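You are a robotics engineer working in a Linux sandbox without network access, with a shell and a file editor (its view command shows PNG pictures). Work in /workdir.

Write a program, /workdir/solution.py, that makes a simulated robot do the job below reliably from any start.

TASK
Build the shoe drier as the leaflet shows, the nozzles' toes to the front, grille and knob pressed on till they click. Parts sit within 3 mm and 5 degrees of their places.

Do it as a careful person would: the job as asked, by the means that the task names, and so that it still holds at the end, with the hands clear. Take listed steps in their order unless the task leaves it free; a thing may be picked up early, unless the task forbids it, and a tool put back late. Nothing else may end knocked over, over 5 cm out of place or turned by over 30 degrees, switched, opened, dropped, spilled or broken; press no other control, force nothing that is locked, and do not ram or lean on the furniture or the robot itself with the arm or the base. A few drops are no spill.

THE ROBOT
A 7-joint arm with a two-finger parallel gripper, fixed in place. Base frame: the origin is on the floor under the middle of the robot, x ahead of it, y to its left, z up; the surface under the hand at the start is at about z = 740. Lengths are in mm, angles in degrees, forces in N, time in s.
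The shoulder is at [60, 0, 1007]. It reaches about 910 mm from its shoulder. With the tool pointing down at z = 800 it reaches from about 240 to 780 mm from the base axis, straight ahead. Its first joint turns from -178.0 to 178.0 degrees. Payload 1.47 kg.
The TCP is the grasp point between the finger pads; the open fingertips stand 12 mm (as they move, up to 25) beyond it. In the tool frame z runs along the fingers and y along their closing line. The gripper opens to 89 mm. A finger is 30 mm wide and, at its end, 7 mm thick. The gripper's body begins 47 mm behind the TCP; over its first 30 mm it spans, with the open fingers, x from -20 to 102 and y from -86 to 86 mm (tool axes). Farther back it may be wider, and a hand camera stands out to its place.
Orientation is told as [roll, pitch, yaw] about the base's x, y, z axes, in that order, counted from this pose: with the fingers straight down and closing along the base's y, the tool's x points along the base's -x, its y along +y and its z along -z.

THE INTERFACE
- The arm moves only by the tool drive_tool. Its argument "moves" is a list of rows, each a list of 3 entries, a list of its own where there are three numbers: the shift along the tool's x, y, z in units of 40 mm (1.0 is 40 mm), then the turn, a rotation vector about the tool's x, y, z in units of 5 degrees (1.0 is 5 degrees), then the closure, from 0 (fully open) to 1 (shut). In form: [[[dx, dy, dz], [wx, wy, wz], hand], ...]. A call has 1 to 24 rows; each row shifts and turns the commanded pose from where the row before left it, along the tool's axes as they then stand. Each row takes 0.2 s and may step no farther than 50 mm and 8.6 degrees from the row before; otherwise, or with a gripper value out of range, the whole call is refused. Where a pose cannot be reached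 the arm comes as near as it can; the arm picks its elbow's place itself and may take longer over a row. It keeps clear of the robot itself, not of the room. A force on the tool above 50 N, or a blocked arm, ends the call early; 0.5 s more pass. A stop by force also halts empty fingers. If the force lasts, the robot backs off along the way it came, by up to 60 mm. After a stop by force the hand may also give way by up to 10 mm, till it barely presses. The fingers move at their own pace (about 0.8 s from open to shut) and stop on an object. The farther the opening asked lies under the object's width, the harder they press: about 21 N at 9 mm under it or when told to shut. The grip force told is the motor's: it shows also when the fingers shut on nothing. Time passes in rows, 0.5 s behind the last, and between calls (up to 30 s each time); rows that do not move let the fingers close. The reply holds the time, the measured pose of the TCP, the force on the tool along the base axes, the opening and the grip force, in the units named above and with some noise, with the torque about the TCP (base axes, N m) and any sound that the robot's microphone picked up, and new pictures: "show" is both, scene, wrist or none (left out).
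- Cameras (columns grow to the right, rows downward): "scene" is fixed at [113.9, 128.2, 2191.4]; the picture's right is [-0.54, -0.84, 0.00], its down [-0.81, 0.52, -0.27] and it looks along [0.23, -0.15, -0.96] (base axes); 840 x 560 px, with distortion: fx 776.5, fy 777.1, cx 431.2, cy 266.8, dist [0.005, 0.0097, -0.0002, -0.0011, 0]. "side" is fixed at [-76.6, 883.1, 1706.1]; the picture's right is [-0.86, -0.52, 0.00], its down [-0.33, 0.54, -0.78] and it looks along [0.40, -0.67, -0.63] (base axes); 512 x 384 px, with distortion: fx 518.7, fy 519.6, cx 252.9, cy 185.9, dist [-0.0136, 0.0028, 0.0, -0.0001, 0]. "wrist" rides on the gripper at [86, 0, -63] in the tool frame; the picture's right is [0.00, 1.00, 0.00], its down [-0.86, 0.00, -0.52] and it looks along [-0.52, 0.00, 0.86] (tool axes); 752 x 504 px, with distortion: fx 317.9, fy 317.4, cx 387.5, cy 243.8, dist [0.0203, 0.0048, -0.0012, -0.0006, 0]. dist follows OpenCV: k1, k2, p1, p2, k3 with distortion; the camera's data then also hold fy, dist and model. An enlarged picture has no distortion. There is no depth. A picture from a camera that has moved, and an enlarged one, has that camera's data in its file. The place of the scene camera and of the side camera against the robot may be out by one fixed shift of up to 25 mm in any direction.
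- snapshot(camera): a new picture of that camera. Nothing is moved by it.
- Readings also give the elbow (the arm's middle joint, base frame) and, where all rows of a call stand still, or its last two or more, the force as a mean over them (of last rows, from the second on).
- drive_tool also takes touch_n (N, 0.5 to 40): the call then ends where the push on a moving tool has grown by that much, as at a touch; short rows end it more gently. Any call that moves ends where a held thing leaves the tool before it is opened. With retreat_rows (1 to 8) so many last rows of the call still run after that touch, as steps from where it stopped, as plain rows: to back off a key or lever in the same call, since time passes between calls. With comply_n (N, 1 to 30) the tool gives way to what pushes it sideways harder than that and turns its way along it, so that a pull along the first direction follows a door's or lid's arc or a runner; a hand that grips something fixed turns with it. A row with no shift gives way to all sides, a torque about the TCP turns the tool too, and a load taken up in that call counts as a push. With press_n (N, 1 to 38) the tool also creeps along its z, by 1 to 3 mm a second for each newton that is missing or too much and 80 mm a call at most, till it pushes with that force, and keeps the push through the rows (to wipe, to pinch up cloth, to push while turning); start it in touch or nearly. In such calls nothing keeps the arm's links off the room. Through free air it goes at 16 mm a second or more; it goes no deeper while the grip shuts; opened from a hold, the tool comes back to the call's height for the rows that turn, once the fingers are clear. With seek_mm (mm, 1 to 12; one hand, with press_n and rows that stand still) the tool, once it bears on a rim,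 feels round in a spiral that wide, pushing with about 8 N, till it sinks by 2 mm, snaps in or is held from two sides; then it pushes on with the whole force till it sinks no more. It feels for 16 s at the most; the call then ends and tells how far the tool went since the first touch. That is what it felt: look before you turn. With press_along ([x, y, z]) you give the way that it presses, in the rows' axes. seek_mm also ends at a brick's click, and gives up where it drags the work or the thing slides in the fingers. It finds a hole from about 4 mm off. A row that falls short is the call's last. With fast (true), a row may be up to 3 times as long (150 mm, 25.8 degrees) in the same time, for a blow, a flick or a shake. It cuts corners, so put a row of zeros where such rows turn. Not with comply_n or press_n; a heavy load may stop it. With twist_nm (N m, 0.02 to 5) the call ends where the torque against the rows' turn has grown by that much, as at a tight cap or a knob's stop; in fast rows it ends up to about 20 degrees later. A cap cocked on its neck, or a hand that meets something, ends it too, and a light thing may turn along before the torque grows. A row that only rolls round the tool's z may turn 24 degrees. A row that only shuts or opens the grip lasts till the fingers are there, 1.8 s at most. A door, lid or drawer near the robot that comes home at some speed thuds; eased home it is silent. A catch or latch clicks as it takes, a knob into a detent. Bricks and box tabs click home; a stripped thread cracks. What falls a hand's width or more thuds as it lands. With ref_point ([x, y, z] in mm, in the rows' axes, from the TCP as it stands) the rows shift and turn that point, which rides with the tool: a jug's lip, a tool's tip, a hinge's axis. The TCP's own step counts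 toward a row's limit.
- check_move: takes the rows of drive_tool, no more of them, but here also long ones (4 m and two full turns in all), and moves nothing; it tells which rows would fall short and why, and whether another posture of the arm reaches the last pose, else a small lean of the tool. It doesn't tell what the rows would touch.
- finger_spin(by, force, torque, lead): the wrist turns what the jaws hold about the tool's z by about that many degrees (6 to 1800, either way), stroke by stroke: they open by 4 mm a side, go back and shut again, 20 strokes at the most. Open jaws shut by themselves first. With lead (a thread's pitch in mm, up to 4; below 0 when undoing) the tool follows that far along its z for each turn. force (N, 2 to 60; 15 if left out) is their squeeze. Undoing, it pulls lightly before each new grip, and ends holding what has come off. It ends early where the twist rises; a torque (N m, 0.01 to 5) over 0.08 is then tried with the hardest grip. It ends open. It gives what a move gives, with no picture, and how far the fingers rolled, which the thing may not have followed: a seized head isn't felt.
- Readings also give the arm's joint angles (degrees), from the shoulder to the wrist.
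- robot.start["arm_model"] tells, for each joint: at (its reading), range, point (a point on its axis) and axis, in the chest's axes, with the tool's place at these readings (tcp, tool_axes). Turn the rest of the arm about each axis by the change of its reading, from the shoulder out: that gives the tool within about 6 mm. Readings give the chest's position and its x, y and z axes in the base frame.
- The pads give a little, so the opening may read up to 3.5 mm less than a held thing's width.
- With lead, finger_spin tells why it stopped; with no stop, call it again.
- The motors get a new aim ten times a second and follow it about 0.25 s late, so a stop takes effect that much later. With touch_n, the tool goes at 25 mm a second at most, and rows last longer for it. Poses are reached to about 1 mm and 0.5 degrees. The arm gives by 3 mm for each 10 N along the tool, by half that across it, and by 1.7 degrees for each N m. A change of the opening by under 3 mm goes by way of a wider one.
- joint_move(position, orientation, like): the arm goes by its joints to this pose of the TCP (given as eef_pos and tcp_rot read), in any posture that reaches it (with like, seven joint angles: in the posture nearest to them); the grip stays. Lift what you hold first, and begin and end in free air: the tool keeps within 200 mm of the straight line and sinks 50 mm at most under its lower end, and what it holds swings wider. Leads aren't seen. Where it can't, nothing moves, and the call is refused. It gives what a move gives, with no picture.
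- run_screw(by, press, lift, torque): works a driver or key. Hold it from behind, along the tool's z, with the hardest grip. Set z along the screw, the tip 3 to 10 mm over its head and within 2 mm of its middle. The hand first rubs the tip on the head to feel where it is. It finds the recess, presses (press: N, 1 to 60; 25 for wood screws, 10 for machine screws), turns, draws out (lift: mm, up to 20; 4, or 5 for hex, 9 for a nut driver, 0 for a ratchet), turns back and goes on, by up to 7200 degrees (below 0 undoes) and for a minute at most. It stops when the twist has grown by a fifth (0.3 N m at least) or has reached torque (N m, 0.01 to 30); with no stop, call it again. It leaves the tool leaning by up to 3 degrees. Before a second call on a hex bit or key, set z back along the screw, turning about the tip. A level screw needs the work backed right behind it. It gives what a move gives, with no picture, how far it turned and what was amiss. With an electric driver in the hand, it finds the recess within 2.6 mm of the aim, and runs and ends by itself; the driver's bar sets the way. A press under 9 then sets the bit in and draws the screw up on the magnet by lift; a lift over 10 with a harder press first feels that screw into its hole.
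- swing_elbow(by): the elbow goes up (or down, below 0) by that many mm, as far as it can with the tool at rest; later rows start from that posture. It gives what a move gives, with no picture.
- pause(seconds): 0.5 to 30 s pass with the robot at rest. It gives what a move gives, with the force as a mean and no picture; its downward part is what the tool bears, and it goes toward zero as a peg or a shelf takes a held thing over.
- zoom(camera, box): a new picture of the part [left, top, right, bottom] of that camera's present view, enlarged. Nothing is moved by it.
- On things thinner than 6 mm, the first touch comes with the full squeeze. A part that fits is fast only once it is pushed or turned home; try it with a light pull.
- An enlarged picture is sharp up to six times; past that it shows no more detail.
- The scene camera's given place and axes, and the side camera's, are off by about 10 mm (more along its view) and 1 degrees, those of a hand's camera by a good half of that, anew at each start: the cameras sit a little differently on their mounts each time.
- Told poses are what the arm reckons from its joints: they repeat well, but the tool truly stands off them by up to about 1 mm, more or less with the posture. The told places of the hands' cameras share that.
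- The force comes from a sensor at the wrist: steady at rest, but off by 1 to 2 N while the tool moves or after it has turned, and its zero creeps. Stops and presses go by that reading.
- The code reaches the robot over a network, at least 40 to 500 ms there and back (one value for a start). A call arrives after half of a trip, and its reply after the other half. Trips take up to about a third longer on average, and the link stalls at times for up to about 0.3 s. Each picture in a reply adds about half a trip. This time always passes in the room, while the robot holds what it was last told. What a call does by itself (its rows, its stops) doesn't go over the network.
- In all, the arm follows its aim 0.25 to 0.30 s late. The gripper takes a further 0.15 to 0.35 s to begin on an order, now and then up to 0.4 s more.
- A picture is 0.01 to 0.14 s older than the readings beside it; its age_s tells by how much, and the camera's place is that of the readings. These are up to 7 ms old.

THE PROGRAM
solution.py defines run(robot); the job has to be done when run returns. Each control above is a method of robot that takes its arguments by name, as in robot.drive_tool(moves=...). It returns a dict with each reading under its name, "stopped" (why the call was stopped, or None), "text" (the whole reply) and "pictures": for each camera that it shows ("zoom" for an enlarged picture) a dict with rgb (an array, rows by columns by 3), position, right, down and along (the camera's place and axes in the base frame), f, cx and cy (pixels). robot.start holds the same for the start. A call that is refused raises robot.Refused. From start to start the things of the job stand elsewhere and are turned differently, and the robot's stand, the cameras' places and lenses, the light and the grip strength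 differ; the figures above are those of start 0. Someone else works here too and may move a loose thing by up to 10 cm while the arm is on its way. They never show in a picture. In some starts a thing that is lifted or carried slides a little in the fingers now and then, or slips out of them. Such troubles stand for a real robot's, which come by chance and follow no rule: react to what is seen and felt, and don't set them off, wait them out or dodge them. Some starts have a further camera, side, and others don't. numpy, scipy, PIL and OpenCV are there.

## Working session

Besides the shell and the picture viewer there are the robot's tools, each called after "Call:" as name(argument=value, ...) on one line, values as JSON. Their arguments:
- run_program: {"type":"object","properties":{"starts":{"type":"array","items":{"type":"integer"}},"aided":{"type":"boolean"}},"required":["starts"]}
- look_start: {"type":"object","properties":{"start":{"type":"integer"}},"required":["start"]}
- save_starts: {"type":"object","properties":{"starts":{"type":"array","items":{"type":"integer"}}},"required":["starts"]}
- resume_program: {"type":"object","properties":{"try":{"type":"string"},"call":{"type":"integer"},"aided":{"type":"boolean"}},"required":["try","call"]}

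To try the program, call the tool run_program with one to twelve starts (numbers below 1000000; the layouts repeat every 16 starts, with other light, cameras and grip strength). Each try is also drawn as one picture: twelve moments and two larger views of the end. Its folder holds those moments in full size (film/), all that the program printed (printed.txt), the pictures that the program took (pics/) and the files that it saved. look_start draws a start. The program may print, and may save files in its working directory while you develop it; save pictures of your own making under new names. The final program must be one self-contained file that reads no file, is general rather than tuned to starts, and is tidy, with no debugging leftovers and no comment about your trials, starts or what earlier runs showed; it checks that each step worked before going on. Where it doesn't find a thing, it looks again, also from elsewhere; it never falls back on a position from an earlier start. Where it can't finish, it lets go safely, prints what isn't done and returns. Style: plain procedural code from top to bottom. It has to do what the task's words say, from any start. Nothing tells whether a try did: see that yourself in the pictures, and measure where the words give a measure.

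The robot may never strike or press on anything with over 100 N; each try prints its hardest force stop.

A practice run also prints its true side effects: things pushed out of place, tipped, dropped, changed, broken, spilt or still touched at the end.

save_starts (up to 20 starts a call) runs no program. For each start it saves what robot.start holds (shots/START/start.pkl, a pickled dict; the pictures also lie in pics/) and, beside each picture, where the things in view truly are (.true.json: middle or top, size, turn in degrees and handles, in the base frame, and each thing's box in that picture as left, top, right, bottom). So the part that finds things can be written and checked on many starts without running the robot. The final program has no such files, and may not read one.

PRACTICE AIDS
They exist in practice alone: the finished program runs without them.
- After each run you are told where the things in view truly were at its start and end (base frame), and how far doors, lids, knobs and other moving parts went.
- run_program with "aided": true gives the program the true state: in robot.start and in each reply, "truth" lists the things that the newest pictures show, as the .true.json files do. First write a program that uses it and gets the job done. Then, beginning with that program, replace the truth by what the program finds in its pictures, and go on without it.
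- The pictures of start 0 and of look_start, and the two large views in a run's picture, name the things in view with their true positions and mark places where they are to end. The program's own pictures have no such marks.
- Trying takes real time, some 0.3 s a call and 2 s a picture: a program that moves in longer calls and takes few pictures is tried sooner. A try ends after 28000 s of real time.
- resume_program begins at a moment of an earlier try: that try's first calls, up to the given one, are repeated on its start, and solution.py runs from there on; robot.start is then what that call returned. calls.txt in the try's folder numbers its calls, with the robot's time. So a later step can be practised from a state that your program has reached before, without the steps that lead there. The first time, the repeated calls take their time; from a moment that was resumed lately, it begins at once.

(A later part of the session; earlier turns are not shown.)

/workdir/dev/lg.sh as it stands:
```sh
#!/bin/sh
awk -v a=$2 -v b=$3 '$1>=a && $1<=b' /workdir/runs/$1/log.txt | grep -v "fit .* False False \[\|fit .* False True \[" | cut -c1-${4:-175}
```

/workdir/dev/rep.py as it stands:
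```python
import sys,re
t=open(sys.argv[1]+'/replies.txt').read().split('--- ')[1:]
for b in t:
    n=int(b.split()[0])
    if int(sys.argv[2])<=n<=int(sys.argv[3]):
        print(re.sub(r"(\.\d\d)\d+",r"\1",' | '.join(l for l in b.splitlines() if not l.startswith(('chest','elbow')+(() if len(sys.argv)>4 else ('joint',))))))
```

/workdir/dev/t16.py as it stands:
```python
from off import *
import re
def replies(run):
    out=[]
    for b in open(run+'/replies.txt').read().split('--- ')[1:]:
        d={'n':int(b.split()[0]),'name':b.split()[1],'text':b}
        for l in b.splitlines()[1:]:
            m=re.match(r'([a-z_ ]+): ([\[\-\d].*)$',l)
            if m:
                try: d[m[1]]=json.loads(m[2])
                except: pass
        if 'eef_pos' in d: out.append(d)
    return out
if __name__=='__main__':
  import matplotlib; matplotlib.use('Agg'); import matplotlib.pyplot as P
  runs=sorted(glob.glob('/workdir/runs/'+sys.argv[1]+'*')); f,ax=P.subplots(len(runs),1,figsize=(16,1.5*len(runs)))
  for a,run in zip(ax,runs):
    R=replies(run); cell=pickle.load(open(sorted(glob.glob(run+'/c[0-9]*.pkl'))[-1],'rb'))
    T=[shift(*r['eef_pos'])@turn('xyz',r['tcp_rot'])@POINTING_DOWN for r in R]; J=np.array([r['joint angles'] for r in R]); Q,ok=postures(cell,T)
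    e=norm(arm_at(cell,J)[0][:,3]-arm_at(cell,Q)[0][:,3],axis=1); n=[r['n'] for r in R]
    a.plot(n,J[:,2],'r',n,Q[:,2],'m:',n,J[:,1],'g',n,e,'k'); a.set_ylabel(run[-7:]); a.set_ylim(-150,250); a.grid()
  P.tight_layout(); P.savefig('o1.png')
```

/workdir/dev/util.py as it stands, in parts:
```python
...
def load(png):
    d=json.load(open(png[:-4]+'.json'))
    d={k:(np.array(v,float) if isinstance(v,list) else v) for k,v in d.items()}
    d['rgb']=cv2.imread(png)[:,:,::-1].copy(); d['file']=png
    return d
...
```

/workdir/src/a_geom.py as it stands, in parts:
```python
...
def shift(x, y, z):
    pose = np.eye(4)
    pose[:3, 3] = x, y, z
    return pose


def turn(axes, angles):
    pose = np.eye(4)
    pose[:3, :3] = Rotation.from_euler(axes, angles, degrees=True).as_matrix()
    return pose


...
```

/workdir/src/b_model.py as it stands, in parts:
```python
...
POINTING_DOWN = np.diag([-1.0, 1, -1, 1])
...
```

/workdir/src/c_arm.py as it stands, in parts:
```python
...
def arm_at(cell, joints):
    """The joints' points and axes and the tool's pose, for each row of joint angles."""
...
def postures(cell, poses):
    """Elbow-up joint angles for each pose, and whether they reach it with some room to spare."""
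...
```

View /workdir/dev/o1.png

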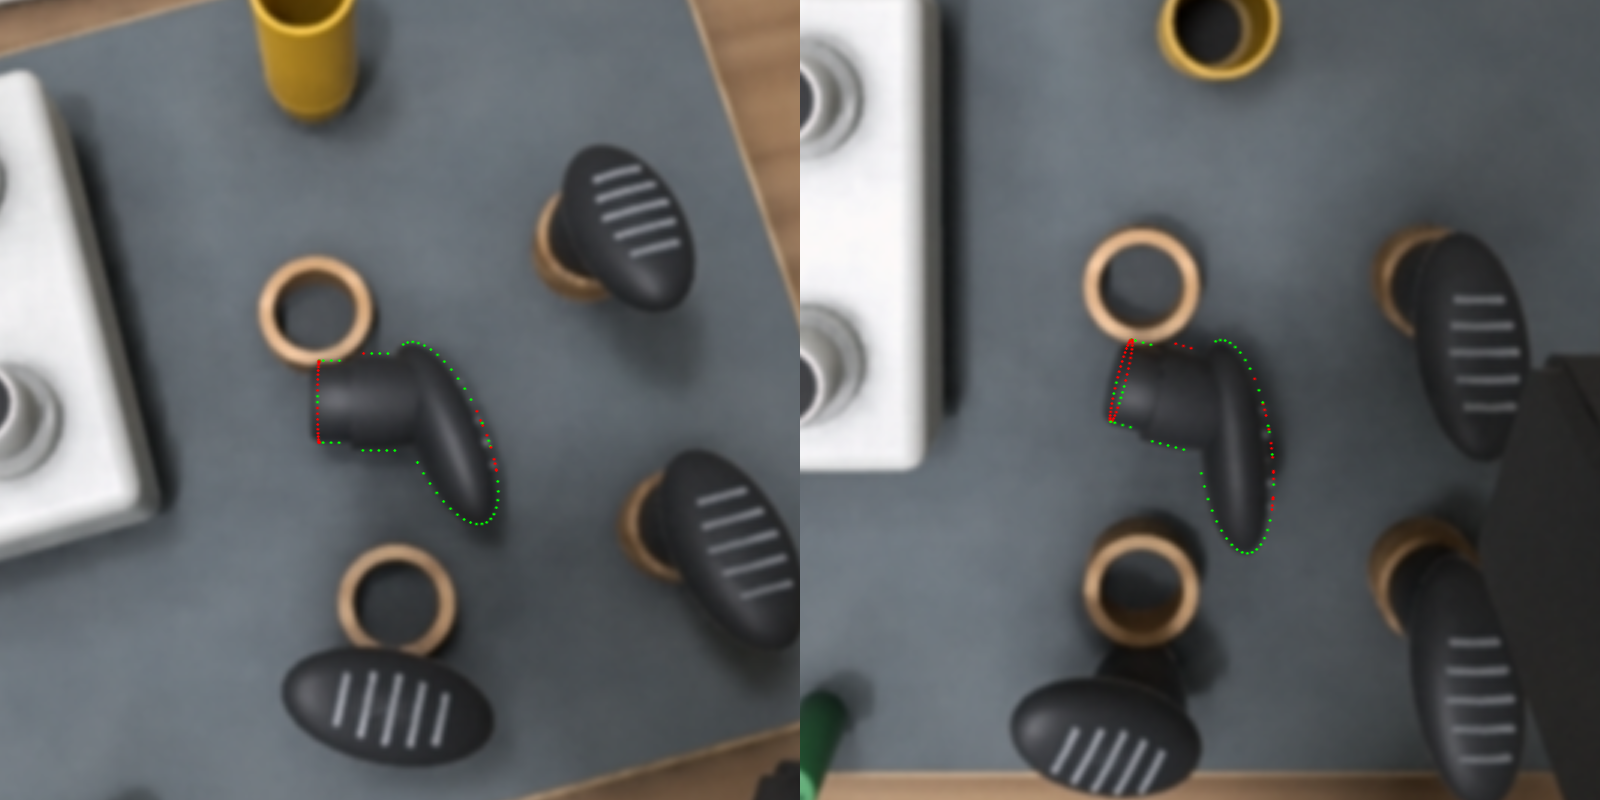

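```bash
cd /workdir/dev && python - <<'E'
s=open('t16.py').read()
s=s[:s.index("if __name__")]+'''if __name__=='__main__':
  for run in sorted(glob.glob('/workdir/runs/'+sys.argv[1]+'*')):
    R=replies(run); cell=pickle.load(open(sorted(glob.glob(run+'/c[0-9]*.pkl'))[-1],'rb'))
    T=[shift(*r['eef_pos'])@turn('xyz',r['tcp_rot'])@POINTING_DOWN for r in R]; J=np.array([r['joint angles'] for r in R]); Q,ok=postures(cell,T)
    e=norm(arm_at(cell,J)[0][:,3]-arm_at(cell,Q)[0][:,3],axis=1); n=[r['n'] for r in R]
    print(run[-8:],'elbow off',np.percentile(e,[50,90,100]).round(),'j3 off',np.percentile(abs(J-Q)[:,2],[50,90,100]).round(),'max',abs(J).max(0).round(),'leant',[r['n'] for r in R if 'leant' in r['text']],'short',[r['n'] for r in R if 'out of reach' in r['text']][:8])
    if len(sys.argv)>2:
        for r,j,q,ee in zip(R,J,Q,e):
            if int(sys.argv[2])<=r['n']<=int(sys.argv[3]) and 'touch' not in r['text'] and int(r['text'].split('rows=')[1].split()[0])>7: print(r['n'],r['eef_pos'],j.round(),q.round(),round(ee))
'''
open('t16.py','w').write(s)
E
python t16.py 013; python t16.py 013_start48 84 182
```

```text
_start17 elbow off [ 37.  96. 247.] j3 off [ 33.  53. 118.] max [ 95.  65. 118. 171.  65. 118. 147.] leant [] short []
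_start20 elbow off [ 18.  88. 164.] j3 off [17. 46. 72.] max [104.  75.  76. 163. 116. 121. 131.] leant [] short []
_start23 elbow off [ 37. 111. 169.] j3 off [ 24.  95. 133.] max [160.  69. 130. 164. 126. 111. 114.] leant [] short []
_start27 elbow off [ 17.  62. 185.] j3 off [17. 33. 66.] max [ 72.  58.  62. 172.  62. 127. 130.] leant [] short []
_start31 elbow off [ 34.  87. 150.] j3 off [27. 48. 63.] max [ 83.  81.  62. 163.  76.  96. 120.] leant [] short [189, 191]
_start34 elbow off [27. 50. 91.] j3 off [17. 29. 50.] max [ 72.  72.  52. 174.  47. 102. 127.] leant [] short []
_start35 elbow off [ 66. 229. 383.] j3 off [ 92. 145. 218.] max [150.  94. 161. 162.  70. 119. 139.] leant [] short []
_start48 elbow off [236. 346. 446.] j3 off [ 82. 113. 159.] max [176. 100. 142. 164. 163. 133. 147.] leant [508, 509, 534, 536, 537] short [181, 191, 193, 200, 210, 220, 248, 258]
_start48 elbow off [236. 346. 446.] j3 off [ 82. 113. 159.] max [176. 100. 142. 164. 163. 133. 147.] leant [508, 509, 534, 536, 537] short [181, 191, 193, 200, 210, 220, 248, 258]
89 [445.3, -139.8, 993.0] [ 49. -30. -73. 123.   2.  70. -97.] [ -37.   -6.    1.  121.   30.   78. -120.] 143
91 [456.8, -100.3, 853.8] [ 34.  -2. -48. 139.  -2.  42.   3.] [-14.  -2.  -0. 139.   0.  42.   1.] 9
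99 [568.8, -3.0, 888.6] [ 38.  18. -42. 113.  14.  57. -10.] [ -0.  14.  -0. 113.  -0.  56.  -0.] 52
107 [329.2, -258.9, 981.5] [ -8. -49. -36. 159. -48.  40.  36.] [-44. -41.   0. 162.  -1.  28.   2.] 145
109 [358.9, -286.7, 844.1] [ 52.  -8. -96. 138. -11.  42.  -6.] [-44.   1.   0. 138.   0.  41. -14.] 40
117 [568.2, -96.0, 888.1] [ 39.  25. -56. 110.  24.  60. -12.] [-11.  15.  -0. 111.  -0.  56.   4.] 89
125 [400.2, -27.7, 979.4] [ 34. -52. -26. 160. -53.  55.  70.] [  1. -47.   2. 163. -24.  39.  48.] 135
127 [437.3, -49.0, 837.9] [ 71. -21. -79. 144. -30.  44.  15.] [ -7.  -5.  -0. 146.   0.  39.  -7.] 105
135 [555.6, -48.8, 870.0] [ 58.  27. -68. 118.  29.  53.  64.] [ -4.  12.  -0. 120.  -3.  48.  87.] 114
143 [406.8, 358.4, 978.5] [106.  39. -68.  89.   7.  88. 113.] [ 59.  21.  -2.  88. -22.  92. 135.] 122
145 [418.7, 318.5, 834.2] [ 77.  15. -36. 125.  13.  43. -42.] [ 42.  12.  -0. 125.  -0.  42. -33.] 44
153 [648.7, 60.9, 880.2] [ 44.  37. -48.  93.  30.  63. -28.] [ 6. 28. -0. 94. -0. 58. -9.] 98
161 [481.5, 168.2, 979.3] [ 68. -29. -45. 145. -49.  32.  44.] [ 21. -21.   1. 149. -10.  22.  15.] 109
163 [522.2, 178.3, 834.6] [ 144.  -30. -118.  119.  -35.   51.  -14.] [ 21.  15.  -0. 121.   0.  44. -39.] 121
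171 [646.0, -158.5, 883.5] [ 135.  -36. -141.   89.  -26.   62.   15.] [-15.  30.  -0.  90.  -1.  59.   0.] 77
179 [629.7, 363.5, 974.0] [ 166.  -33. -123.   98.  -48.   38.   33.] [ 34.  21.  -1. 101.  -3.  27.   5.] 110
181 [638.2, 371.3, 975.0] [175. -67. -90.  65. -77.  91.   6.] [ 34.  36.  -1.  69.  -3.  64. -21.] 160
```

```bash
cd /workdir && for s in 48 17 20; do python dev/rep.py runs/013_start$s 1 1 j | cut -c1-520; done; python - <<'E'
import pickle
for s in (0,17,20): 
    d=pickle.load(open(f'/workdir/shots/{s}/start.pkl','rb')); print(d['joint angles'], d['eef_pos'])
print(d['arm_model']['range'])
E
python dev/rep.py runs/013_start31 188 192 j | cut -c1-520; sh dev/lg.sh 013_start20 35 125 150
```

```text
1 joint_move rows=0 {'position': [440.71, 90.91, 1130.0], 'orientation': [0.0, 24.99, -168.34], 'like': [13.86, -35.99, 0.03, 131.10, -1.07, 59.92, 2.61]} | time: 3.6 | eef_pos: [440.3, 90.7, 1129.8] | tcp_rot: [-0.3, 25.0, -168.6] | force: [-0.1, -5.9, -4.8] | torque: [0.87, -0.29, 0.34] | width: 88.8 | gripper_force: 0.1 | joint angles: [13.7, -36.1, 0.1, 131.2, -0.8, 59.9, 2.6]
1 joint_move rows=0 {'position': [368.69, 257.99, 1130.0], 'orientation': [0.0, 24.99, -145.01], 'like': [41.02, -33.75, 0.11, 129.62, -2.95, 59.30, 7.13]} | time: 3.7 | eef_pos: [368.9, 257.7, 1130.3] | tcp_rot: [0.1, 24.9, -144.9] | force: [0.1, 0.5, 0.3] | torque: [-0.1, 0.02, 0.01] | width: 88.8 | gripper_force: 0.1 | joint angles: [39.5, -33.7, 1.2, 129.5, -2.1, 59.4, 6.3]
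1 joint_move rows=0 {'position': [116.62, 434.62, 1130.0], 'orientation': [0.0, 25.00, -105.02], 'like': [84.27, -26.49, 0.06, 124.41, -4.63, 57.47, 11.00]} | time: 2.9 | eef_pos: [116.7, 434.3, 1130.3] | tcp_rot: [-0.1, 25.2, -105.0] | force: [-0.6, -0.3, -0.6] | torque: [0.06, -0.09, -0.03] | width: 88.8 | gripper_force: 0.1 | joint angles: [81.4, -26.7, 2.3, 124.6, -3.1, 57.2, 9.8]
[-33.1, -29.8, 15.8, 125.8, 7.9, 83.2, 159.7] [385.1, -69.2, 1074.3]
[38.5, -2.9, 0.7, 97.2, 0.0, 85.7, -140.8] [417.0, 291.8, 1106.9]
[82.5, -9.7, 0.3, 118.7, 0.0, 70.9, -97.3] [113.8, 424.1, 1019.1]
[[-175.0, 175.0], [-116.0, 118.0], [-175.0, 175.0], [-3.0, 181.0], [-175.0, 175.0], [-95.0, 178.0], [-175.0, 175.0]]
188 drive_tool rows=2 {} | time: 348.5 | eef_pos: [744.0, 325.6, 779.9] | tcp_rot: [-6.4, -23.0, -25.4] | force: [-0.1, 0.0, 0.0] | mean force: [-0.01, -0.02, 0.07] | torque: [0.0, 0.0, 0.0] | width: 53.5 | gripper_force: 21.6 | joint angles: [36.2, 81.2, -21.7, 23.2, -1.6, 70.0, -118.9] | joints allow a turn about the tool's z of: [0.0, 0.0]
189 drive_tool rows=7 {} | time: 349.4 | eef_pos: [744.0, 325.6, 779.9] | tcp_rot: [-6.4, -23.0, -25.4] | force: [0.0, -0.1, 0.0] | torque: [0.01, 0.02, -0.01] | width: 53.5 | gripper_force: 21.6 | joint angles: [36.2, 81.2, -21.8, 23.2, -1.6, 70.0, -118.9] | out of reach, approached as far as the arm can: row 1 (row 1: the arm is stretched; short by 11.0 mm and 0.0 degrees) | joints allow a turn about the tool's z of: [300.0, -60.0]
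190 drive_tool rows=1 {} | time: 350.6 | eef_pos: [744.0, 325.6, 779.9] | tcp_rot: [-6.4, -23.0, -25.4] | force: [0.1, 0.2, -0.2] | mean force: [0.01, 0.06, -0.07] | torque: [-0.02, 0.02, -0.01] | width: 66.5 | gripper_force: 0.0 | joint angles: [36.2, 81.2, -21.7, 23.2, -1.6, 70.0, -118.9] | joints allow a turn about the tool's z of: [300.0, -60.0]
191 drive_tool rows=6 {} | time: 351.8 | eef_pos: [742.6, 327.1, 803.1] | tcp_rot: [-6.5, -23.0, -25.4] | force: [-0.1, -0.1, 0.1] | torque: [0.0, 0.0, 0.0] | width: 66.5 | gripper_force: 0.1 | joint angles: [36.5, 79.1, -21.9, 23.3, -1.6, 71.9, -119.5] | out of reach, approached as far as the arm can: row 3 (row 3: the arm is stretched; short by 13.0 mm and 0.0 degrees) | joints allow a turn about the tool's z of: [300.0, -60.0]
192 drive_tool rows=1 {} | time: 353.1 | eef_pos: [742.6, 327.2, 803.2] | tcp_rot: [-6.4, -23.0, -25.4] | force: [0.0, 0.0, 0.1] | mean force: [-0.11, 0.0, 0.18] | torque: [0.01, 0.01, -0.02] | width: 88.3 | gripper_force: 0.1 | joint angles: [36.5, 79.1, -21.9, 23.2, -1.6, 71.9, -119.5] | joints allow a turn about the tool's z of: [300.0, -60.0]
 35   52.0 fit knob True 0.92 True False [324.17 211.94 759.69] [ 0. -0.  1.]
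 35   52.0 fit cartridge True 0.88 True False [409.88 138.58 772.94] [-0.  0.  1.]
 35   52.0 fit cartridge True 0.84 True False [456.96 157.79 772.94] [-0.  0.  1.]
 35   52.0 fit riser True 0.94 True False [618.63 216.58 783.59] [-0. -0.  1.]
 35   52.0 fit riser True 0.93 True False [608.32 -31.92 783.59] [-0.  0.  1.]
 35   52.0 fit collar True 0.94 True False [203.92 517.88 759.09] [-0.  0.  1.]
 35   52.0 fit collar True 0.93 True False [ 59.63 611.06 749.09] [ 0. -0.  1.]
 35   52.0 fit collar True 0.92 True False [ 41.33 442.75 759.09] [ 0. -0.  1.]
 35   52.0 fit collar True 0.86 True False [-17.94 493.96 755.48] [-0.25  0.07  0.97]
 35   52.0 fit filter True 0.80 True False [145.83 336.85 760.09] [-0.  0.  1.]
 35   52.0 fit air tube True 0.88 True False [112.8  415.14 793.59] [-0.  0.  1.]
 35   52.0 fit air tube True 0.85 True False [291.98 638.88 793.59] [0. 0. 1.]
 35   52.0 fit air tube True 0.78 True False [307.78 511.57 793.59] [-0.  0.  1.]
 35   52.0 fit grille True 0.85 True False [229.33 306.65 763.09] [-0.  0.  1.]
 35   52.0 fit nozzle True 0.92 True False [562.32  18.44 785.22] [-0. -0.  1.]
 35   52.0 fit nozzle True 0.91 True False [566.23 177.79 785.22] [-0. -0.  1.]
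 35   52.0 fit nozzle True 0.90 True False [643.56  99.98 785.22] [-0. -0.  1.]
 35   52.0 fit nozzle True 0.89 True False [485.02  96.33 785.22] [-0. -0.  1.]
 35   52.0 fit air tube False 0.84 True False [196.88 766.69 759.09] [ 0.66 -0.75  0.  ]
 35   52.0 SURVEY 10 {}
 35   52.0 PLAN 0 filter [145.83 336.85 751.09] 1.39 0.00 False
 39   90.6 see filter 0.97 [-1.11  0.38 -0.  ] 0.00 s001.jpg
 43   97.0 closed 40.00 40.00 [0.13 0.32 0.74] [0.3  0.3  0.26] [0.00 -0.20 0.00] 27.80
 45   98.8 grip filter [0.98 0.95] [-1.59 -0.59  1.07] [ 0.41 -0.91  0.01] s002.jpg
 47  103.4 grip filter [0.88 0.84] [-0.21 -0.17  0.14] [ 0.09 -0.07  0.21] s003.jpg
 48  103.4 seat base 1.00 134 [ 0.57  0.09 -0.08] [-0.05 -0.03  0.05] s004.jpg
 50  107.9 lowered [0.41 0.34 5.5 ] [0.20 0.00 0.70] True
 53  110.6 grip filter [0.87 0.84] [ 0.13 -0.04 -0.09] [0.07 0.05 0.01] s005.jpg
 54  110.6 seat base 1.00 132 [ 0.72  0.37 -0.04] [-0.02 -0.04  0.03] s006.jpg
 56  115.0 lowered [0.6  0.39 5.57] [-0.20 0.00 0.50] True
 57  120.0 STOPPED stopped in row 8: it sank and bears again, or is held from two sides; the commanded pose is now the measured one
 57  120.0 sought -1.11
 60  123.0 see filter 0.93 [-0.79  0.25  0.  ] 0.00 s007.jpg
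 60  123.0 LEFT 0 0.83 0.31
 60  123.0 PLAN 1 grille [229.33 306.65 751.09] 3.07 0.00 False
 64  131.0 see grille 0.98 [-0.42  1.16 -0.  ] 0.00 s008.jpg
 68  137.2 closed 54.80 54.00 [ 0.17  0.01 -0.66] [-0.2  -0.   -0.14] [-0.20 -0.30 0.10] 28.20
 70  139.2 grip grille [0.90 0.88] [-0.35 -0.52  0.29] [-0.06 -0.02 -0.11] s009.jpg
 72  143.3 grip grille [0.79 0.76 0.72 0.75 0.75 0.42 0.81] [3.34 0.02 8.76] [-0.01 40.48 -0.  ] s010.jpg
 72  143.3 NO TOOL
 72  143.3 FAILED
 75  149.3 grip grille [0.86 0.82] [-1.22 -0.35  1.15] [0.11 0.04 0.1 ] s011.jpg
 76  151.5 lowered [ 0.96  0.25 16.18] [0.10 0.10 0.80] True
 78  156.4 grip grille [0.86 0.80] [-0.14 -0.01  0.22] [-0.13  0.03 -0.05] s012.jpg
 80  160.4 lowered [ 0.08  0.15 -3.11] [-0.10 0.10 -0.10] False
 83  163.4 see grille 0.60 [-1.66  1.72  0.  ] 2.10 s013.jpg
 90  172.4 ROUND 3 {}
 90  172.4 PLAN 1 grille [192.91 643.19 789.19] 13.02 45.00 True
 94  178.4 see grille 0.45 [ 0.59 -1.32 -0.  ] 0.29 s014.jpg
 94  178.4 FAILED
101  186.9 fit grille True 0.86 True False [194.9  646.28 763.09] [ 0. -0.  1.]
101  186.9 ROUND 3 {}
101  186.9 PLAN 1 grille [194.9  646.28 751.09] 3.76 0.00 False
105  193.9 see grille 0.99 [-0.59  0.56 -0.  ] 0.00 s015.jpg
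109  200.1 closed 54.80 54.00 [ 0.17 -0.15 -0.27] [ 0.4  -0.1  -0.06] [-0.40 0.00 0.30] 27.40
111  202.1 grip grille [0.92 0.89] [ 0.14 -0.64 -0.09] [ 0.32  0.02 -0.09] s016.jpg
113  206.1 grip grille [0.77 0.75 0.71 0.74 0.73 0.42 0.60] [ 0.08  0.03 -0.01] [-0.17  0.02 -0.13] s017.jpg
114  206.1 seat base 1.00 90 [-0.17 -0.66 -0.12] [0.03 0.   0.02] s018.jpg
116  212.8 SOUND [heard: snap]
116  212.8 lowered [-0.09  0.26  0.08] [-0.50 0.00 0.00] True
119  216.1 see grille 0.99 [-0.21  0.31  0.  ] 0.00 s019.jpg
119  216.1 LEFT 1 0.38 0.03
119  216.1 PLAN 2 cartridge [409.88 138.58 751.09] 0.01 0.00 False
123  225.7 see cartridge 0.97 [ 0.2   0.54 -0.  ] 0.00 s020.jpg
```

```bash
cd /workdir; wc -l src/*.py dev/tail.py; cat src/a_geom.py src/b_model.py src/c_arm.py
```

```text
  200 src/a_geom.py
   96 src/b_model.py
  168 src/c_arm.py
  342 src/d_sight.py
  158 src/e_find.py
  178 src/f_plan.py
  370 src/g_act.py
   42 dev/tail.py
 1554 total
"""Build the shoe drier in the leaflet's order, by sight and by touch.

Lengths are in mm, angles in degrees and forces in N; a pose is a 4 x 4 matrix.
"""
import itertools
import re

import cv2
import numpy as np
from numpy.linalg import inv, norm
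from scipy import ndimage
from scipy.optimize import least_squares
from scipy.spatial.transform import Rotation


# ---------------------------------------------------------------- poses

def shift(x, y, z):
    pose = np.eye(4)
    pose[:3, 3] = x, y, z
    return pose


def turn(axes, angles):
    pose = np.eye(4)
    pose[:3, :3] = Rotation.from_euler(axes, angles, degrees=True).as_matrix()
    return pose


def spin(vector):
    pose = np.eye(4)
    pose[:3, :3] = Rotation.from_rotvec(vector, degrees=True).as_matrix()
    return pose


def spin_of(pose):
    return Rotation.from_matrix(pose[..., :3, :3]).as_rotvec(degrees=True)


def moved_to(pose, point):
    return shift(*(point - pose[:3, 3])) @ pose


def apply(pose, points):
    return np.asarray(points, float) @ pose[:3, :3].T + pose[:3, 3]


def unit(vectors):
    return vectors / np.maximum(norm(vectors, axis=-1, keepdims=True), 1e-9)


def heading(vector):
    return np.degrees(np.arctan2(vector[..., 1], vector[..., 0]))


def wrapped(angle):
    return (angle + 180) % 360 - 180


def angle_between(a, b):
    return np.degrees(np.arccos(np.clip(unit(a) @ unit(b), -1, 1)))


def swing(a, b):
    """The shortest turn that takes direction a to direction b."""
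    return spin(unit(np.cross(a, b)) * angle_between(a, b))


def grid(*axes):
    return np.stack(np.meshgrid(*axes, indexing="ij"), -1).astype(float)


# ---------------------------------------------------------------- solids

# A solid's form lists the groups of axes in which it is round.
BOX, ROUND, EGG = ([0], [1], [2]), ([0, 1], [2]), ([0, 1, 2],)


def solid(form, pose, half, bore=0):
    return {"form": form, "pose": pose, "half": np.array(half, float), "bore": bore}


def cylinder(radius, low, high, bore=0, at=(0, 0)):
    return solid(ROUND, shift(*at, (low + high) / 2), (radius, radius, (high - low) / 2), bore)


def block(xs, ys, zs):
    ends = np.array([xs, ys, zs], float)
    return solid(BOX, shift(*ends.mean(1)), np.ptp(ends, axis=1) / 2)


def placed(pose, solids):
    return [dict(body, pose=pose @ body["pose"]) for body in solids]


def local(body, points):
    return (points - body["pose"][:3, 3]) @ body["pose"][:3, :3]


def distance(solids, points, within=1e4):
    """Distance of each point from the nearest solid (negative inside), up to `within`."""
    nearest = np.full(points.shape[:-1], float(within))
    flat = points.reshape(-1, 3)
    low, high = flat.min(0, initial=1e6) - within, flat.max(0, initial=-1e6) + within
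    for body in solids:
        middle, extent = body["pose"][:3, 3], np.abs(body["pose"][:3, :3]) @ body["half"]
        if (middle + extent < low).any() or (middle - extent > high).any():
            continue
        q, half = local(body, points), body["half"]
        if body["form"] == EGG:
            scale = norm(q / half, axis=-1) + 1e-9
            gap = scale * (scale - 1) / (norm(q / half ** 2, axis=-1) + 1e-9)
        else:
            gaps = np.array([norm(q[..., axes], axis=-1) - half[axes[0]] for axes in body["form"]])
            if body["bore"]:
                gaps[0] = np.maximum(gaps[0], body["bore"] - half[0] - gaps[0])
            gap = norm(np.maximum(gaps, 0), axis=0) + np.minimum(gaps.max(0), 0)
        nearest = np.minimum(nearest, gap)
    return nearest


def passage(start, way):
    """Where lines enter and leave the unit ball."""
    a, b = (way * way).sum(-1) + 1e-12, (start * way).sum(-1)
    root = np.sqrt(np.maximum(b * b - a * ((start * start).sum(-1) - 1), 0))
    return (-b - root) / a, (-b + root) / a


def crossing(body, points, ends):
    """Where the lines from the points to their ends enter and leave a solid, its bore included."""
    start, half = local(body, points), body["half"] - 0.2
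    way = local(body, ends) - start
    spans = np.array([passage(start[..., axes] / half[axes], way[..., axes] / half[axes])
                      for axes in body["form"]])
    return np.maximum(spans[:, 0].max(0), 0), np.minimum(spans[:, 1].min(0), 1)


def hidden(solids, points, eye):
    """Which of the points the solids hide from the eye."""
    covered = np.zeros(len(points), bool)
    for body in solids:
        first, last = crossing(body, points, eye)
        through = last > first
        if body["bore"]:
            start, end = (local(body, at)[..., :2] / (body["bore"] + 0.2) for at in (points, eye))
            enter, leave = passage(start, end - start)
            through &= (first < enter) | (last > leave)
        covered |= through
    return covered


# An edge is an array of points, each paired with a second one a little farther along it.

def circle(radius, height, at=(0, 0)):
    angles = np.linspace(0, 2 * np.pi, int(np.clip(3 * radius, 6, 48)), endpoint=False)
    angles = angles[:, None] + [0, 0.01]
    return np.stack([at[0] + radius * np.cos(angles), at[1] + radius * np.sin(angles),
                     np.full(angles.shape, height)], -1)


def line(a, b, step=3):
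    a, b = np.array(a, float), np.array(b, float)
    count = int(np.clip(norm(b - a) / step, 2, 30))
    along = (np.arange(count)[:, None] + [0.5, 0.55]) / count
    return a + along[..., None] * (b - a)


def edges_of(body, eye):
    """The creases of a solid, and its contour as seen from the eye."""
    half, eye = body["half"], local(body, eye)
    if body["form"] == BOX:
        corners = np.array(list(itertools.product((-1, 1), repeat=3)))
        edges = [line(a * half, b * half) for a, b in itertools.combinations(corners, 2)
                 if (a != b).sum() == 1]
    elif body["form"] == ROUND:
        edges = [circle(radius, z) for radius in (half[0], body["bore"]) if radius
                 for z in (-half[2], half[2])]
        if norm(eye[:2]) > half[0]:
            aside = np.arccos(half[0] / norm(eye[:2]))
            for angle in np.arctan2(eye[1], eye[0]) + np.array([-aside, aside]):
                x, y = half[0] * np.cos(angle), half[0] * np.sin(angle)
                edges.append(line((x, y, -half[2]), (x, y, half[2])))
    else:
        near = min(1 / norm(eye / half), 0.9)
        rim = circle(20 * np.sqrt(1 - near ** 2), 20 * near) / 20
        edges = [apply(swing(np.array([0, 0, 1.0]), eye / half), rim) * half]
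    return apply(body["pose"], np.concatenate(edges))


def skin(solids, step):
    """Points spread over the surfaces of the solids."""
    points = []
    for body in solids:
        cube = grid(*[np.linspace(-1, 1, int(np.ceil(2 * half / step)) + 1) for half in body["half"]])
        cube = cube[np.abs(cube).max(-1) == 1]
        for axes in body["form"]:
            cube[:, axes] = unit(cube[:, axes]) * np.abs(cube[:, axes]).max(1, keepdims=True)
        cube *= body["half"]
        points.append(apply(body["pose"], cube[norm(cube[:, :2], axis=1) >= body["bore"]]))
    return np.concatenate(points)


# ---------------------------------------------------------------- the kit and the bench

UP = np.array([0, 0, 1.0])

# A part's frame lies in the middle of its foot with z up; a nozzle's toe points along x.
# Chamfers on the feet are left out. The base's frame has x to its back and y to its left.
HEAD = shift(11.7, 0, 49.5) @ turn("y", -22)
HEAD_HALF = np.array([38.1, 18.9, 13.5])
RIBS = [np.array([x + side, y, HEAD_HALF[2] * np.sqrt(1 - ((x + side) / 38) ** 2 - (y / 19) ** 2)])
        for x in (-12.5, -4.5, 3.5, 12.1, 21.2) for side in (-1.1, 1.1) for y in (-4, 0, 4)]
SPIGOTS = [(x, y) for x in (45, -45) for y in (110, -110)]
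SOCKETS = [(-36, 46), (-36, -46)]
SHAFT, WELL = (-46, 0), (42, 0)

SHAPES = {
    "base": [block((-85, 85), (-150, 150), (0, 45)), cylinder(2.5, 45, 57, at=SHAFT)]
    + [cylinder(20.4, 45, 53, at=at) for at in SPIGOTS]
    + [cylinder(15.2, 53, 69, at=at) for at in SPIGOTS]
    + [cylinder(14.8, 45, 59, 11.5, at) for at in SOCKETS]
    + [block((18.5, 65.5), (side * 32, side * 34.5), (45, 51)) for side in (-1, 1)]
    + [block((42 + side * 21, 42 + side * 23.5), (-32, 32), (45, 51)) for side in (-1, 1)],
    "filter": [block((-20, 20), (-31, 31), (0, 18))],
    "grille": [block((-27.1, 27.1), (-38.1, 38.1), (0, 24))],
    "cartridge": [cylinder(10.9, 2, 43.7)],
    "knob": [cylinder(15, 0.3, 17.2)],
    "collar": [cylinder(27, 0, 16, 21)],
    "air tube": [cylinder(18, 0, 85, 15.85)],
    "riser": [cylinder(18, 15, 65, 15.85), cylinder(15.25, 3, 15)],
    "nozzle": [cylinder(18, 15, 39), cylinder(15.25, 3, 15), solid(EGG, HEAD, HEAD_HALF)],
}

# Edges that show on a part besides those of its solids.
MARKS = {
    "base": [circle(12, 71, at) for at in SPIGOTS] + [circle(11.4, 59, at) for at in SOCKETS],
    "filter": [line((-16, y, 18.1), (16, y, 18.1), 10) for y in np.arange(-27, 28, 2)],
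    "grille": [line((-23, y, 24), (23, y, 24), 10) for y in np.linspace(-34.6, 34.6, 20)],
    "cartridge": [circle(1.2, 43.8)],
    "nozzle": [apply(HEAD, [[point, point + (0, 0.1, 0)] for point in RIBS])],
}


def seat(kind, at, height, depth, yaw=0):
    """Where a part belongs on the base, and how far it slides in or on to get there."""
    return {"kind": kind, "pose": shift(*at, height) @ turn("z", yaw), "depth": depth}


# The leaflet's steps in their order. The risers go on the two back tubes.
SEATS = ([seat("filter", WELL, 45, 6), seat("grille", WELL, 45, 18)]
         + [seat("cartridge", at, 45, 14) for at in SOCKETS] + [seat("knob", SHAFT, 45, 12)]
         + [seat("collar", at, 45, 26) for at in SPIGOTS]
         + [seat("air tube", at, 53, 18) for at in SPIGOTS]
         + [seat("riser", at, 123, 15) for at in SPIGOTS[:2]]
         + [seat("nozzle", at, 123, 15, 180) for at in SPIGOTS[2:]]
         + [seat("nozzle", at, 173, 15, 180) for at in SPIGOTS[:2]])
CLICKING = ("grille", "knob")

# The bench, in the frame of the base as it stands at first.
HOLDERS = [(x, y) for x in (-23.5, -138.5) for y in (-225, -335)]
MAT = block((-226, 116), (-409, 409), (-10, 0))
TABLE = [block((-254, 530), (-600, 488), (-60, -10)), block((-254, 124), (-600, 600), (-60, -10))]
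SHELF = block((133, 560), (496, 1400), (-750, 1200))
BENCH = [MAT, *TABLE, SHELF] + [cylinder(21, 0, 16, 16.3, at) for at in HOLDERS]

# The leaflet's frame lies in the middle of its lower edge, with x up the page.
LEAFLET = [block((0, 305), (-212, 212), (-6, 2))]


# ---------------------------------------------------------------- the hand

FULL_WIDTH = 89
POINTING_DOWN = np.diag([-1.0, 1, -1, 1])
CAMERA = shift(86, 0, -63) @ turn("y", -31.1) @ turn("z", 90)


def fingertip(width):
    """How far the fingertips stand beyond the TCP; they swing on links 55 mm long."""
    return np.sqrt(55 ** 2 - (width / 2 - 9) ** 2) - 29.7


def finger_solids(width):
    tip, y = fingertip(width), width / 2
    lean = np.degrees(np.arcsin((y - 9) / 55))
    finger = [block((-15.5, 15.5), (y, y + 7), (tip - 40, tip)),
              block((-15.5, 15.5), (y + 2, y + 12), (tip - 40, tip - 17)),
              block((-17, 17), (y + 3, y + 19), (tip - 54, tip - 38)),
              block((-15, 15), (y + 10, y + 34), (tip - 69, tip - 50)),
              solid(BOX, shift(0, 28, -83) @ turn("x", -lean) @ shift(0, 0, 22), (17, 16, 26))]
    return finger + placed(turn("z", 180), finger)


def body_solids():
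    return [block((-20, 20), (-50, 50), (-100, -66)), block((-38, 38), (-50, 50), (-150, -85)),
            solid(BOX, CAMERA @ shift(0, 0, -10), (24, 22, 16)),
            solid(BOX, shift(62, 0, -112) @ turn("y", 42), (8, 12, 45))]


# ---------------------------------------------------------------- the arm

WRIST_REACH = 640


def arm_at(cell, joints):
    """The joints' points and axes and the tool's pose, for each row of joint angles."""
    model, count = cell["arm"], len(joints)
    frame = np.tile(cell["chest"], (count, 1, 1))
    points, axes = np.zeros((2, count, 7, 3))
    for i in range(7):
        point, axis = np.array(model["point"][i]), unit(np.array(model["axis"][i]))
        points[:, i] = frame[:, :3, :3] @ point + frame[:, :3, 3]
        axes[:, i] = frame[:, :3, :3] @ axis
        step = np.tile(np.eye(4), (count, 1, 1))
        step[:, :3, :3] = Rotation.from_rotvec(
            np.outer(joints[:, i] - model["at"][i], axis), degrees=True).as_matrix()
        step[:, :3, 3] = point - step[:, :3, :3] @ point
        frame = frame @ step
    tool = shift(*model["tcp"])
    tool[:3, :3] = Rotation.from_matrix(np.transpose(model["tool_axes"])).as_matrix()
    return points, axes, frame @ tool


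def postures(cell, poses):
    """Elbow-up joint angles for each pose, and whether they reach it with some room to spare."""
    poses = np.array(poses)
    shoulder = apply(cell["chest"], cell["arm"]["point"][0])
    low, high = np.transpose(cell["arm"]["range"])
    along, across = poses[:, :3, 2], poses[:, :3, 0]
    level = across + (along - UP) * across[:, 2:] / np.maximum(1 - along[:, 2:], 0.1)
    joints = np.tile([0, 10, 0, 100, 0, 70, 0.0], (len(poses), 1))
    joints[:, 0] = heading(poses[:, :3, 3] - 200 * along - shoulder)
    joints[:, 6] = wrapped(joints[:, 0] - heading(level))
    for _ in range(18):
        points, axes, tool = arm_at(cell, joints)
        twist = np.radians(spin_of(poses[:, :3, :3] @ tool[:, :3, :3].transpose(0, 2, 1)))
        miss = np.hstack([poses[:, :3, 3] - tool[:, :3, 3], 200 * twist])
        rates = np.concatenate([np.cross(axes, tool[:, None, :3, 3] - points), 200 * axes], -1)
        step = (rates @ np.linalg.solve(rates.transpose(0, 2, 1) @ rates + 100 * np.eye(6),
                                        miss[..., None]))[..., 0]
        joints += np.degrees(step) / np.maximum(np.abs(step).max(1, keepdims=True) / 0.3, 1)
    wrist = points[:, 5] - shoulder
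    reached = ((norm(miss, axis=1) < 1) & (joints > low + 3).all(1) & (joints < high - 3).all(1)
               & (np.abs(joints[:, 2::2]) < (70, 100, 160)).all(1) & (joints[:, 1] > -50)
               & (norm(wrist, axis=1) < WRIST_REACH) & (norm(wrist[:, :2], axis=1) > 140))
    return joints, reached


def arm_balls(cell, joints):
    """Centres of balls, 50 mm in radius, that cover the forearm and the wrist."""
    points, axes, tool = arm_at(cell, np.atleast_2d(joints))
    balls = [tool[:, :3, 3] - back * tool[:, :3, 2] for back in (180, 220, 250)]
    balls += [points[:, 5] - back * axes[:, 4] + side * axes[:, 5]
              for back in (0, 60, 120) for side in (-45, 0, 45)]
    balls += [points[:, 5] - back * axes[:, 4] for back in (180, 240, 300)]
    return np.stack(balls, 1)


def obstacles(cell, but=()):
    solids = (placed(cell["bench"], BENCH + placed(cell["leaflet"], LEAFLET))
              + placed(cell["base"], SHAPES["base"]))
    for part in cell["parts"]:
        if not any(part is other for other in (*but, cell["held"])):
            solids += placed(part["pose"], SHAPES[part["kind"]])
    return solids


def swept(poses, points):
    poses = np.array(poses)
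    return points @ poses[:, :3, :3].transpose(0, 2, 1) + poses[:, None, :3, 3]


def note(cell, reply):
    cell["reply"] = reply
    cell["tool"] = shift(*(reply["eef_pos"] + cell["bias"])) @ turn("xyz", reply["tcp_rot"]) @ POINTING_DOWN
    # A catch snaps or clicks as it takes, and pops as it comes undone.
    for sound in re.findall("snap|click|pop", str(reply.get("heard"))):
        cell["clicked"] = sound != "pop"
    return reply


def between(a, b, share):
    pose = a @ spin(share * spin_of(inv(a) @ b))
    return moved_to(pose, a[:3, 3] + share * (b[:3, 3] - a[:3, 3]))


def drive(cell, poses, step=40, **options):
    """Move through the poses. True if the tool got to the last of them."""
    track = [cell["tool"]]
    for pose in poses:
        start = track[-1]
        change = inv(start) @ pose
        count = int(max(norm(change[:3, 3]) / step, norm(spin_of(change)) / 8)) + 1
        track += [between(start, pose, (i + 1) / count) for i in range(count)]
    # A short last row brings the tool in gently and exactly.
    last = norm(track[-1][:3, 3] - track[-2][:3, 3])
    if last > 6:
        track.insert(-1, between(track[-2], track[-1], 1 - 2.5 / last))
    closure = 1 - cell["width"] / FULL_WIDTH
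    changes = [inv(a) @ b for a, b in zip(track, track[1:])]
    rows = [[(c[:3, 3] / 40).tolist(), (spin_of(c) / 5).tolist(), closure] for c in changes]
    for first in range(0, len(rows), 24):
        if note(cell, cell["robot"].drive_tool(moves=rows[first:first + 24], **options))["stopped"]:
            return False
        miss = inv(cell["tool"]) @ track[min(first + 24, len(rows))]
        if norm(miss[:3, 3]) > 6 or norm(spin_of(miss)) > 4:
            return False
    return True


def stand(cell, rows=1, **options):
    row = [[0, 0, 0], [0, 0, 0], 1 - cell["width"] / FULL_WIDTH]
    return note(cell, cell["robot"].drive_tool(moves=[row] * rows, **options))


def set_width(cell, width):
    cell["width"] = float(np.clip(width, 0, FULL_WIDTH))
    return stand(cell)["width"]


def raised(cell, pose, height):
    """The pose lifted to a height, and drawn in as far as the arm needs to reach it."""
    pose = shift(0, 0, max(height - pose[2, 3], 0)) @ pose
    outward = unit(pose[:3, 3] * (1, 1, 0)) * np.sign(norm(pose[:2, 3]) - 480)
    options = [shift(*(-back * outward)) @ pose for back in range(0, 200, 20)]
    joints, reached = postures(cell, options)
    return options[reached.argmax()], joints[reached.argmax()]


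def route(cell, goal):
    """The lowest way to the goal that passes well over everything, or None."""
    outline = skin(finger_solids(cell["width"]) + body_solids(), 14)
    if cell["held"]:
        outline = np.vstack([outline, apply(cell["grip"], skin(SHAPES[cell["held"]["kind"]], 10))])
    solids, start = obstacles(cell), cell["tool"]
    room = distance(solids, swept([start, goal], outline), 30).min(1)
    for level in range(105, 420, 25):
        ends = []
        for pose in (start, goal):
            hang = pose[2, 3] - apply(pose, outline)[:, 2].min()
            ends.append(raised(cell, pose, cell["bench"][2, 3] + level + hang))
        (up, first), (over, last) = ends
        joints = np.linspace(first, last, 25)
        arc = arm_at(cell, joints)[2]
        legs = [[between(a, b, share) for share in np.linspace(0, 1, 9)]
                for a, b in ((start, up), (goal, over))]
        if (all(distance(solids, swept(leg, outline), 30).min() > min(gap - 2, 6)
                for leg, gap in zip(legs, room))
                and distance(solids, swept(arc, outline), 30).min() > 18
                and distance(solids, arm_balls(cell, joints), 80).min() > 60):
            changes = inv(arc[:-1]) @ arc[1:]
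            rows = np.maximum(norm(changes[:, :3, 3], axis=1) / 37, norm(spin_of(changes), axis=1) / 7.5)
            rows = np.append(0, np.cumsum(rows))
            shares = np.interp(np.linspace(0, rows[-1], int(rows[-1]) + 2), rows, np.linspace(0, 1, 25))
            arc = arm_at(cell, first + np.outer(shares, last - first))[2]
            return [up, *arc[1:-1], over, goal]
    return None


def travel(cell, goal):
    way = route(cell, goal)
    if way is None:
        return False
    way = [a for a, b in zip(way, way[1:]) if not np.allclose(a, b)] + [goal]
    return drive(cell, way)
```

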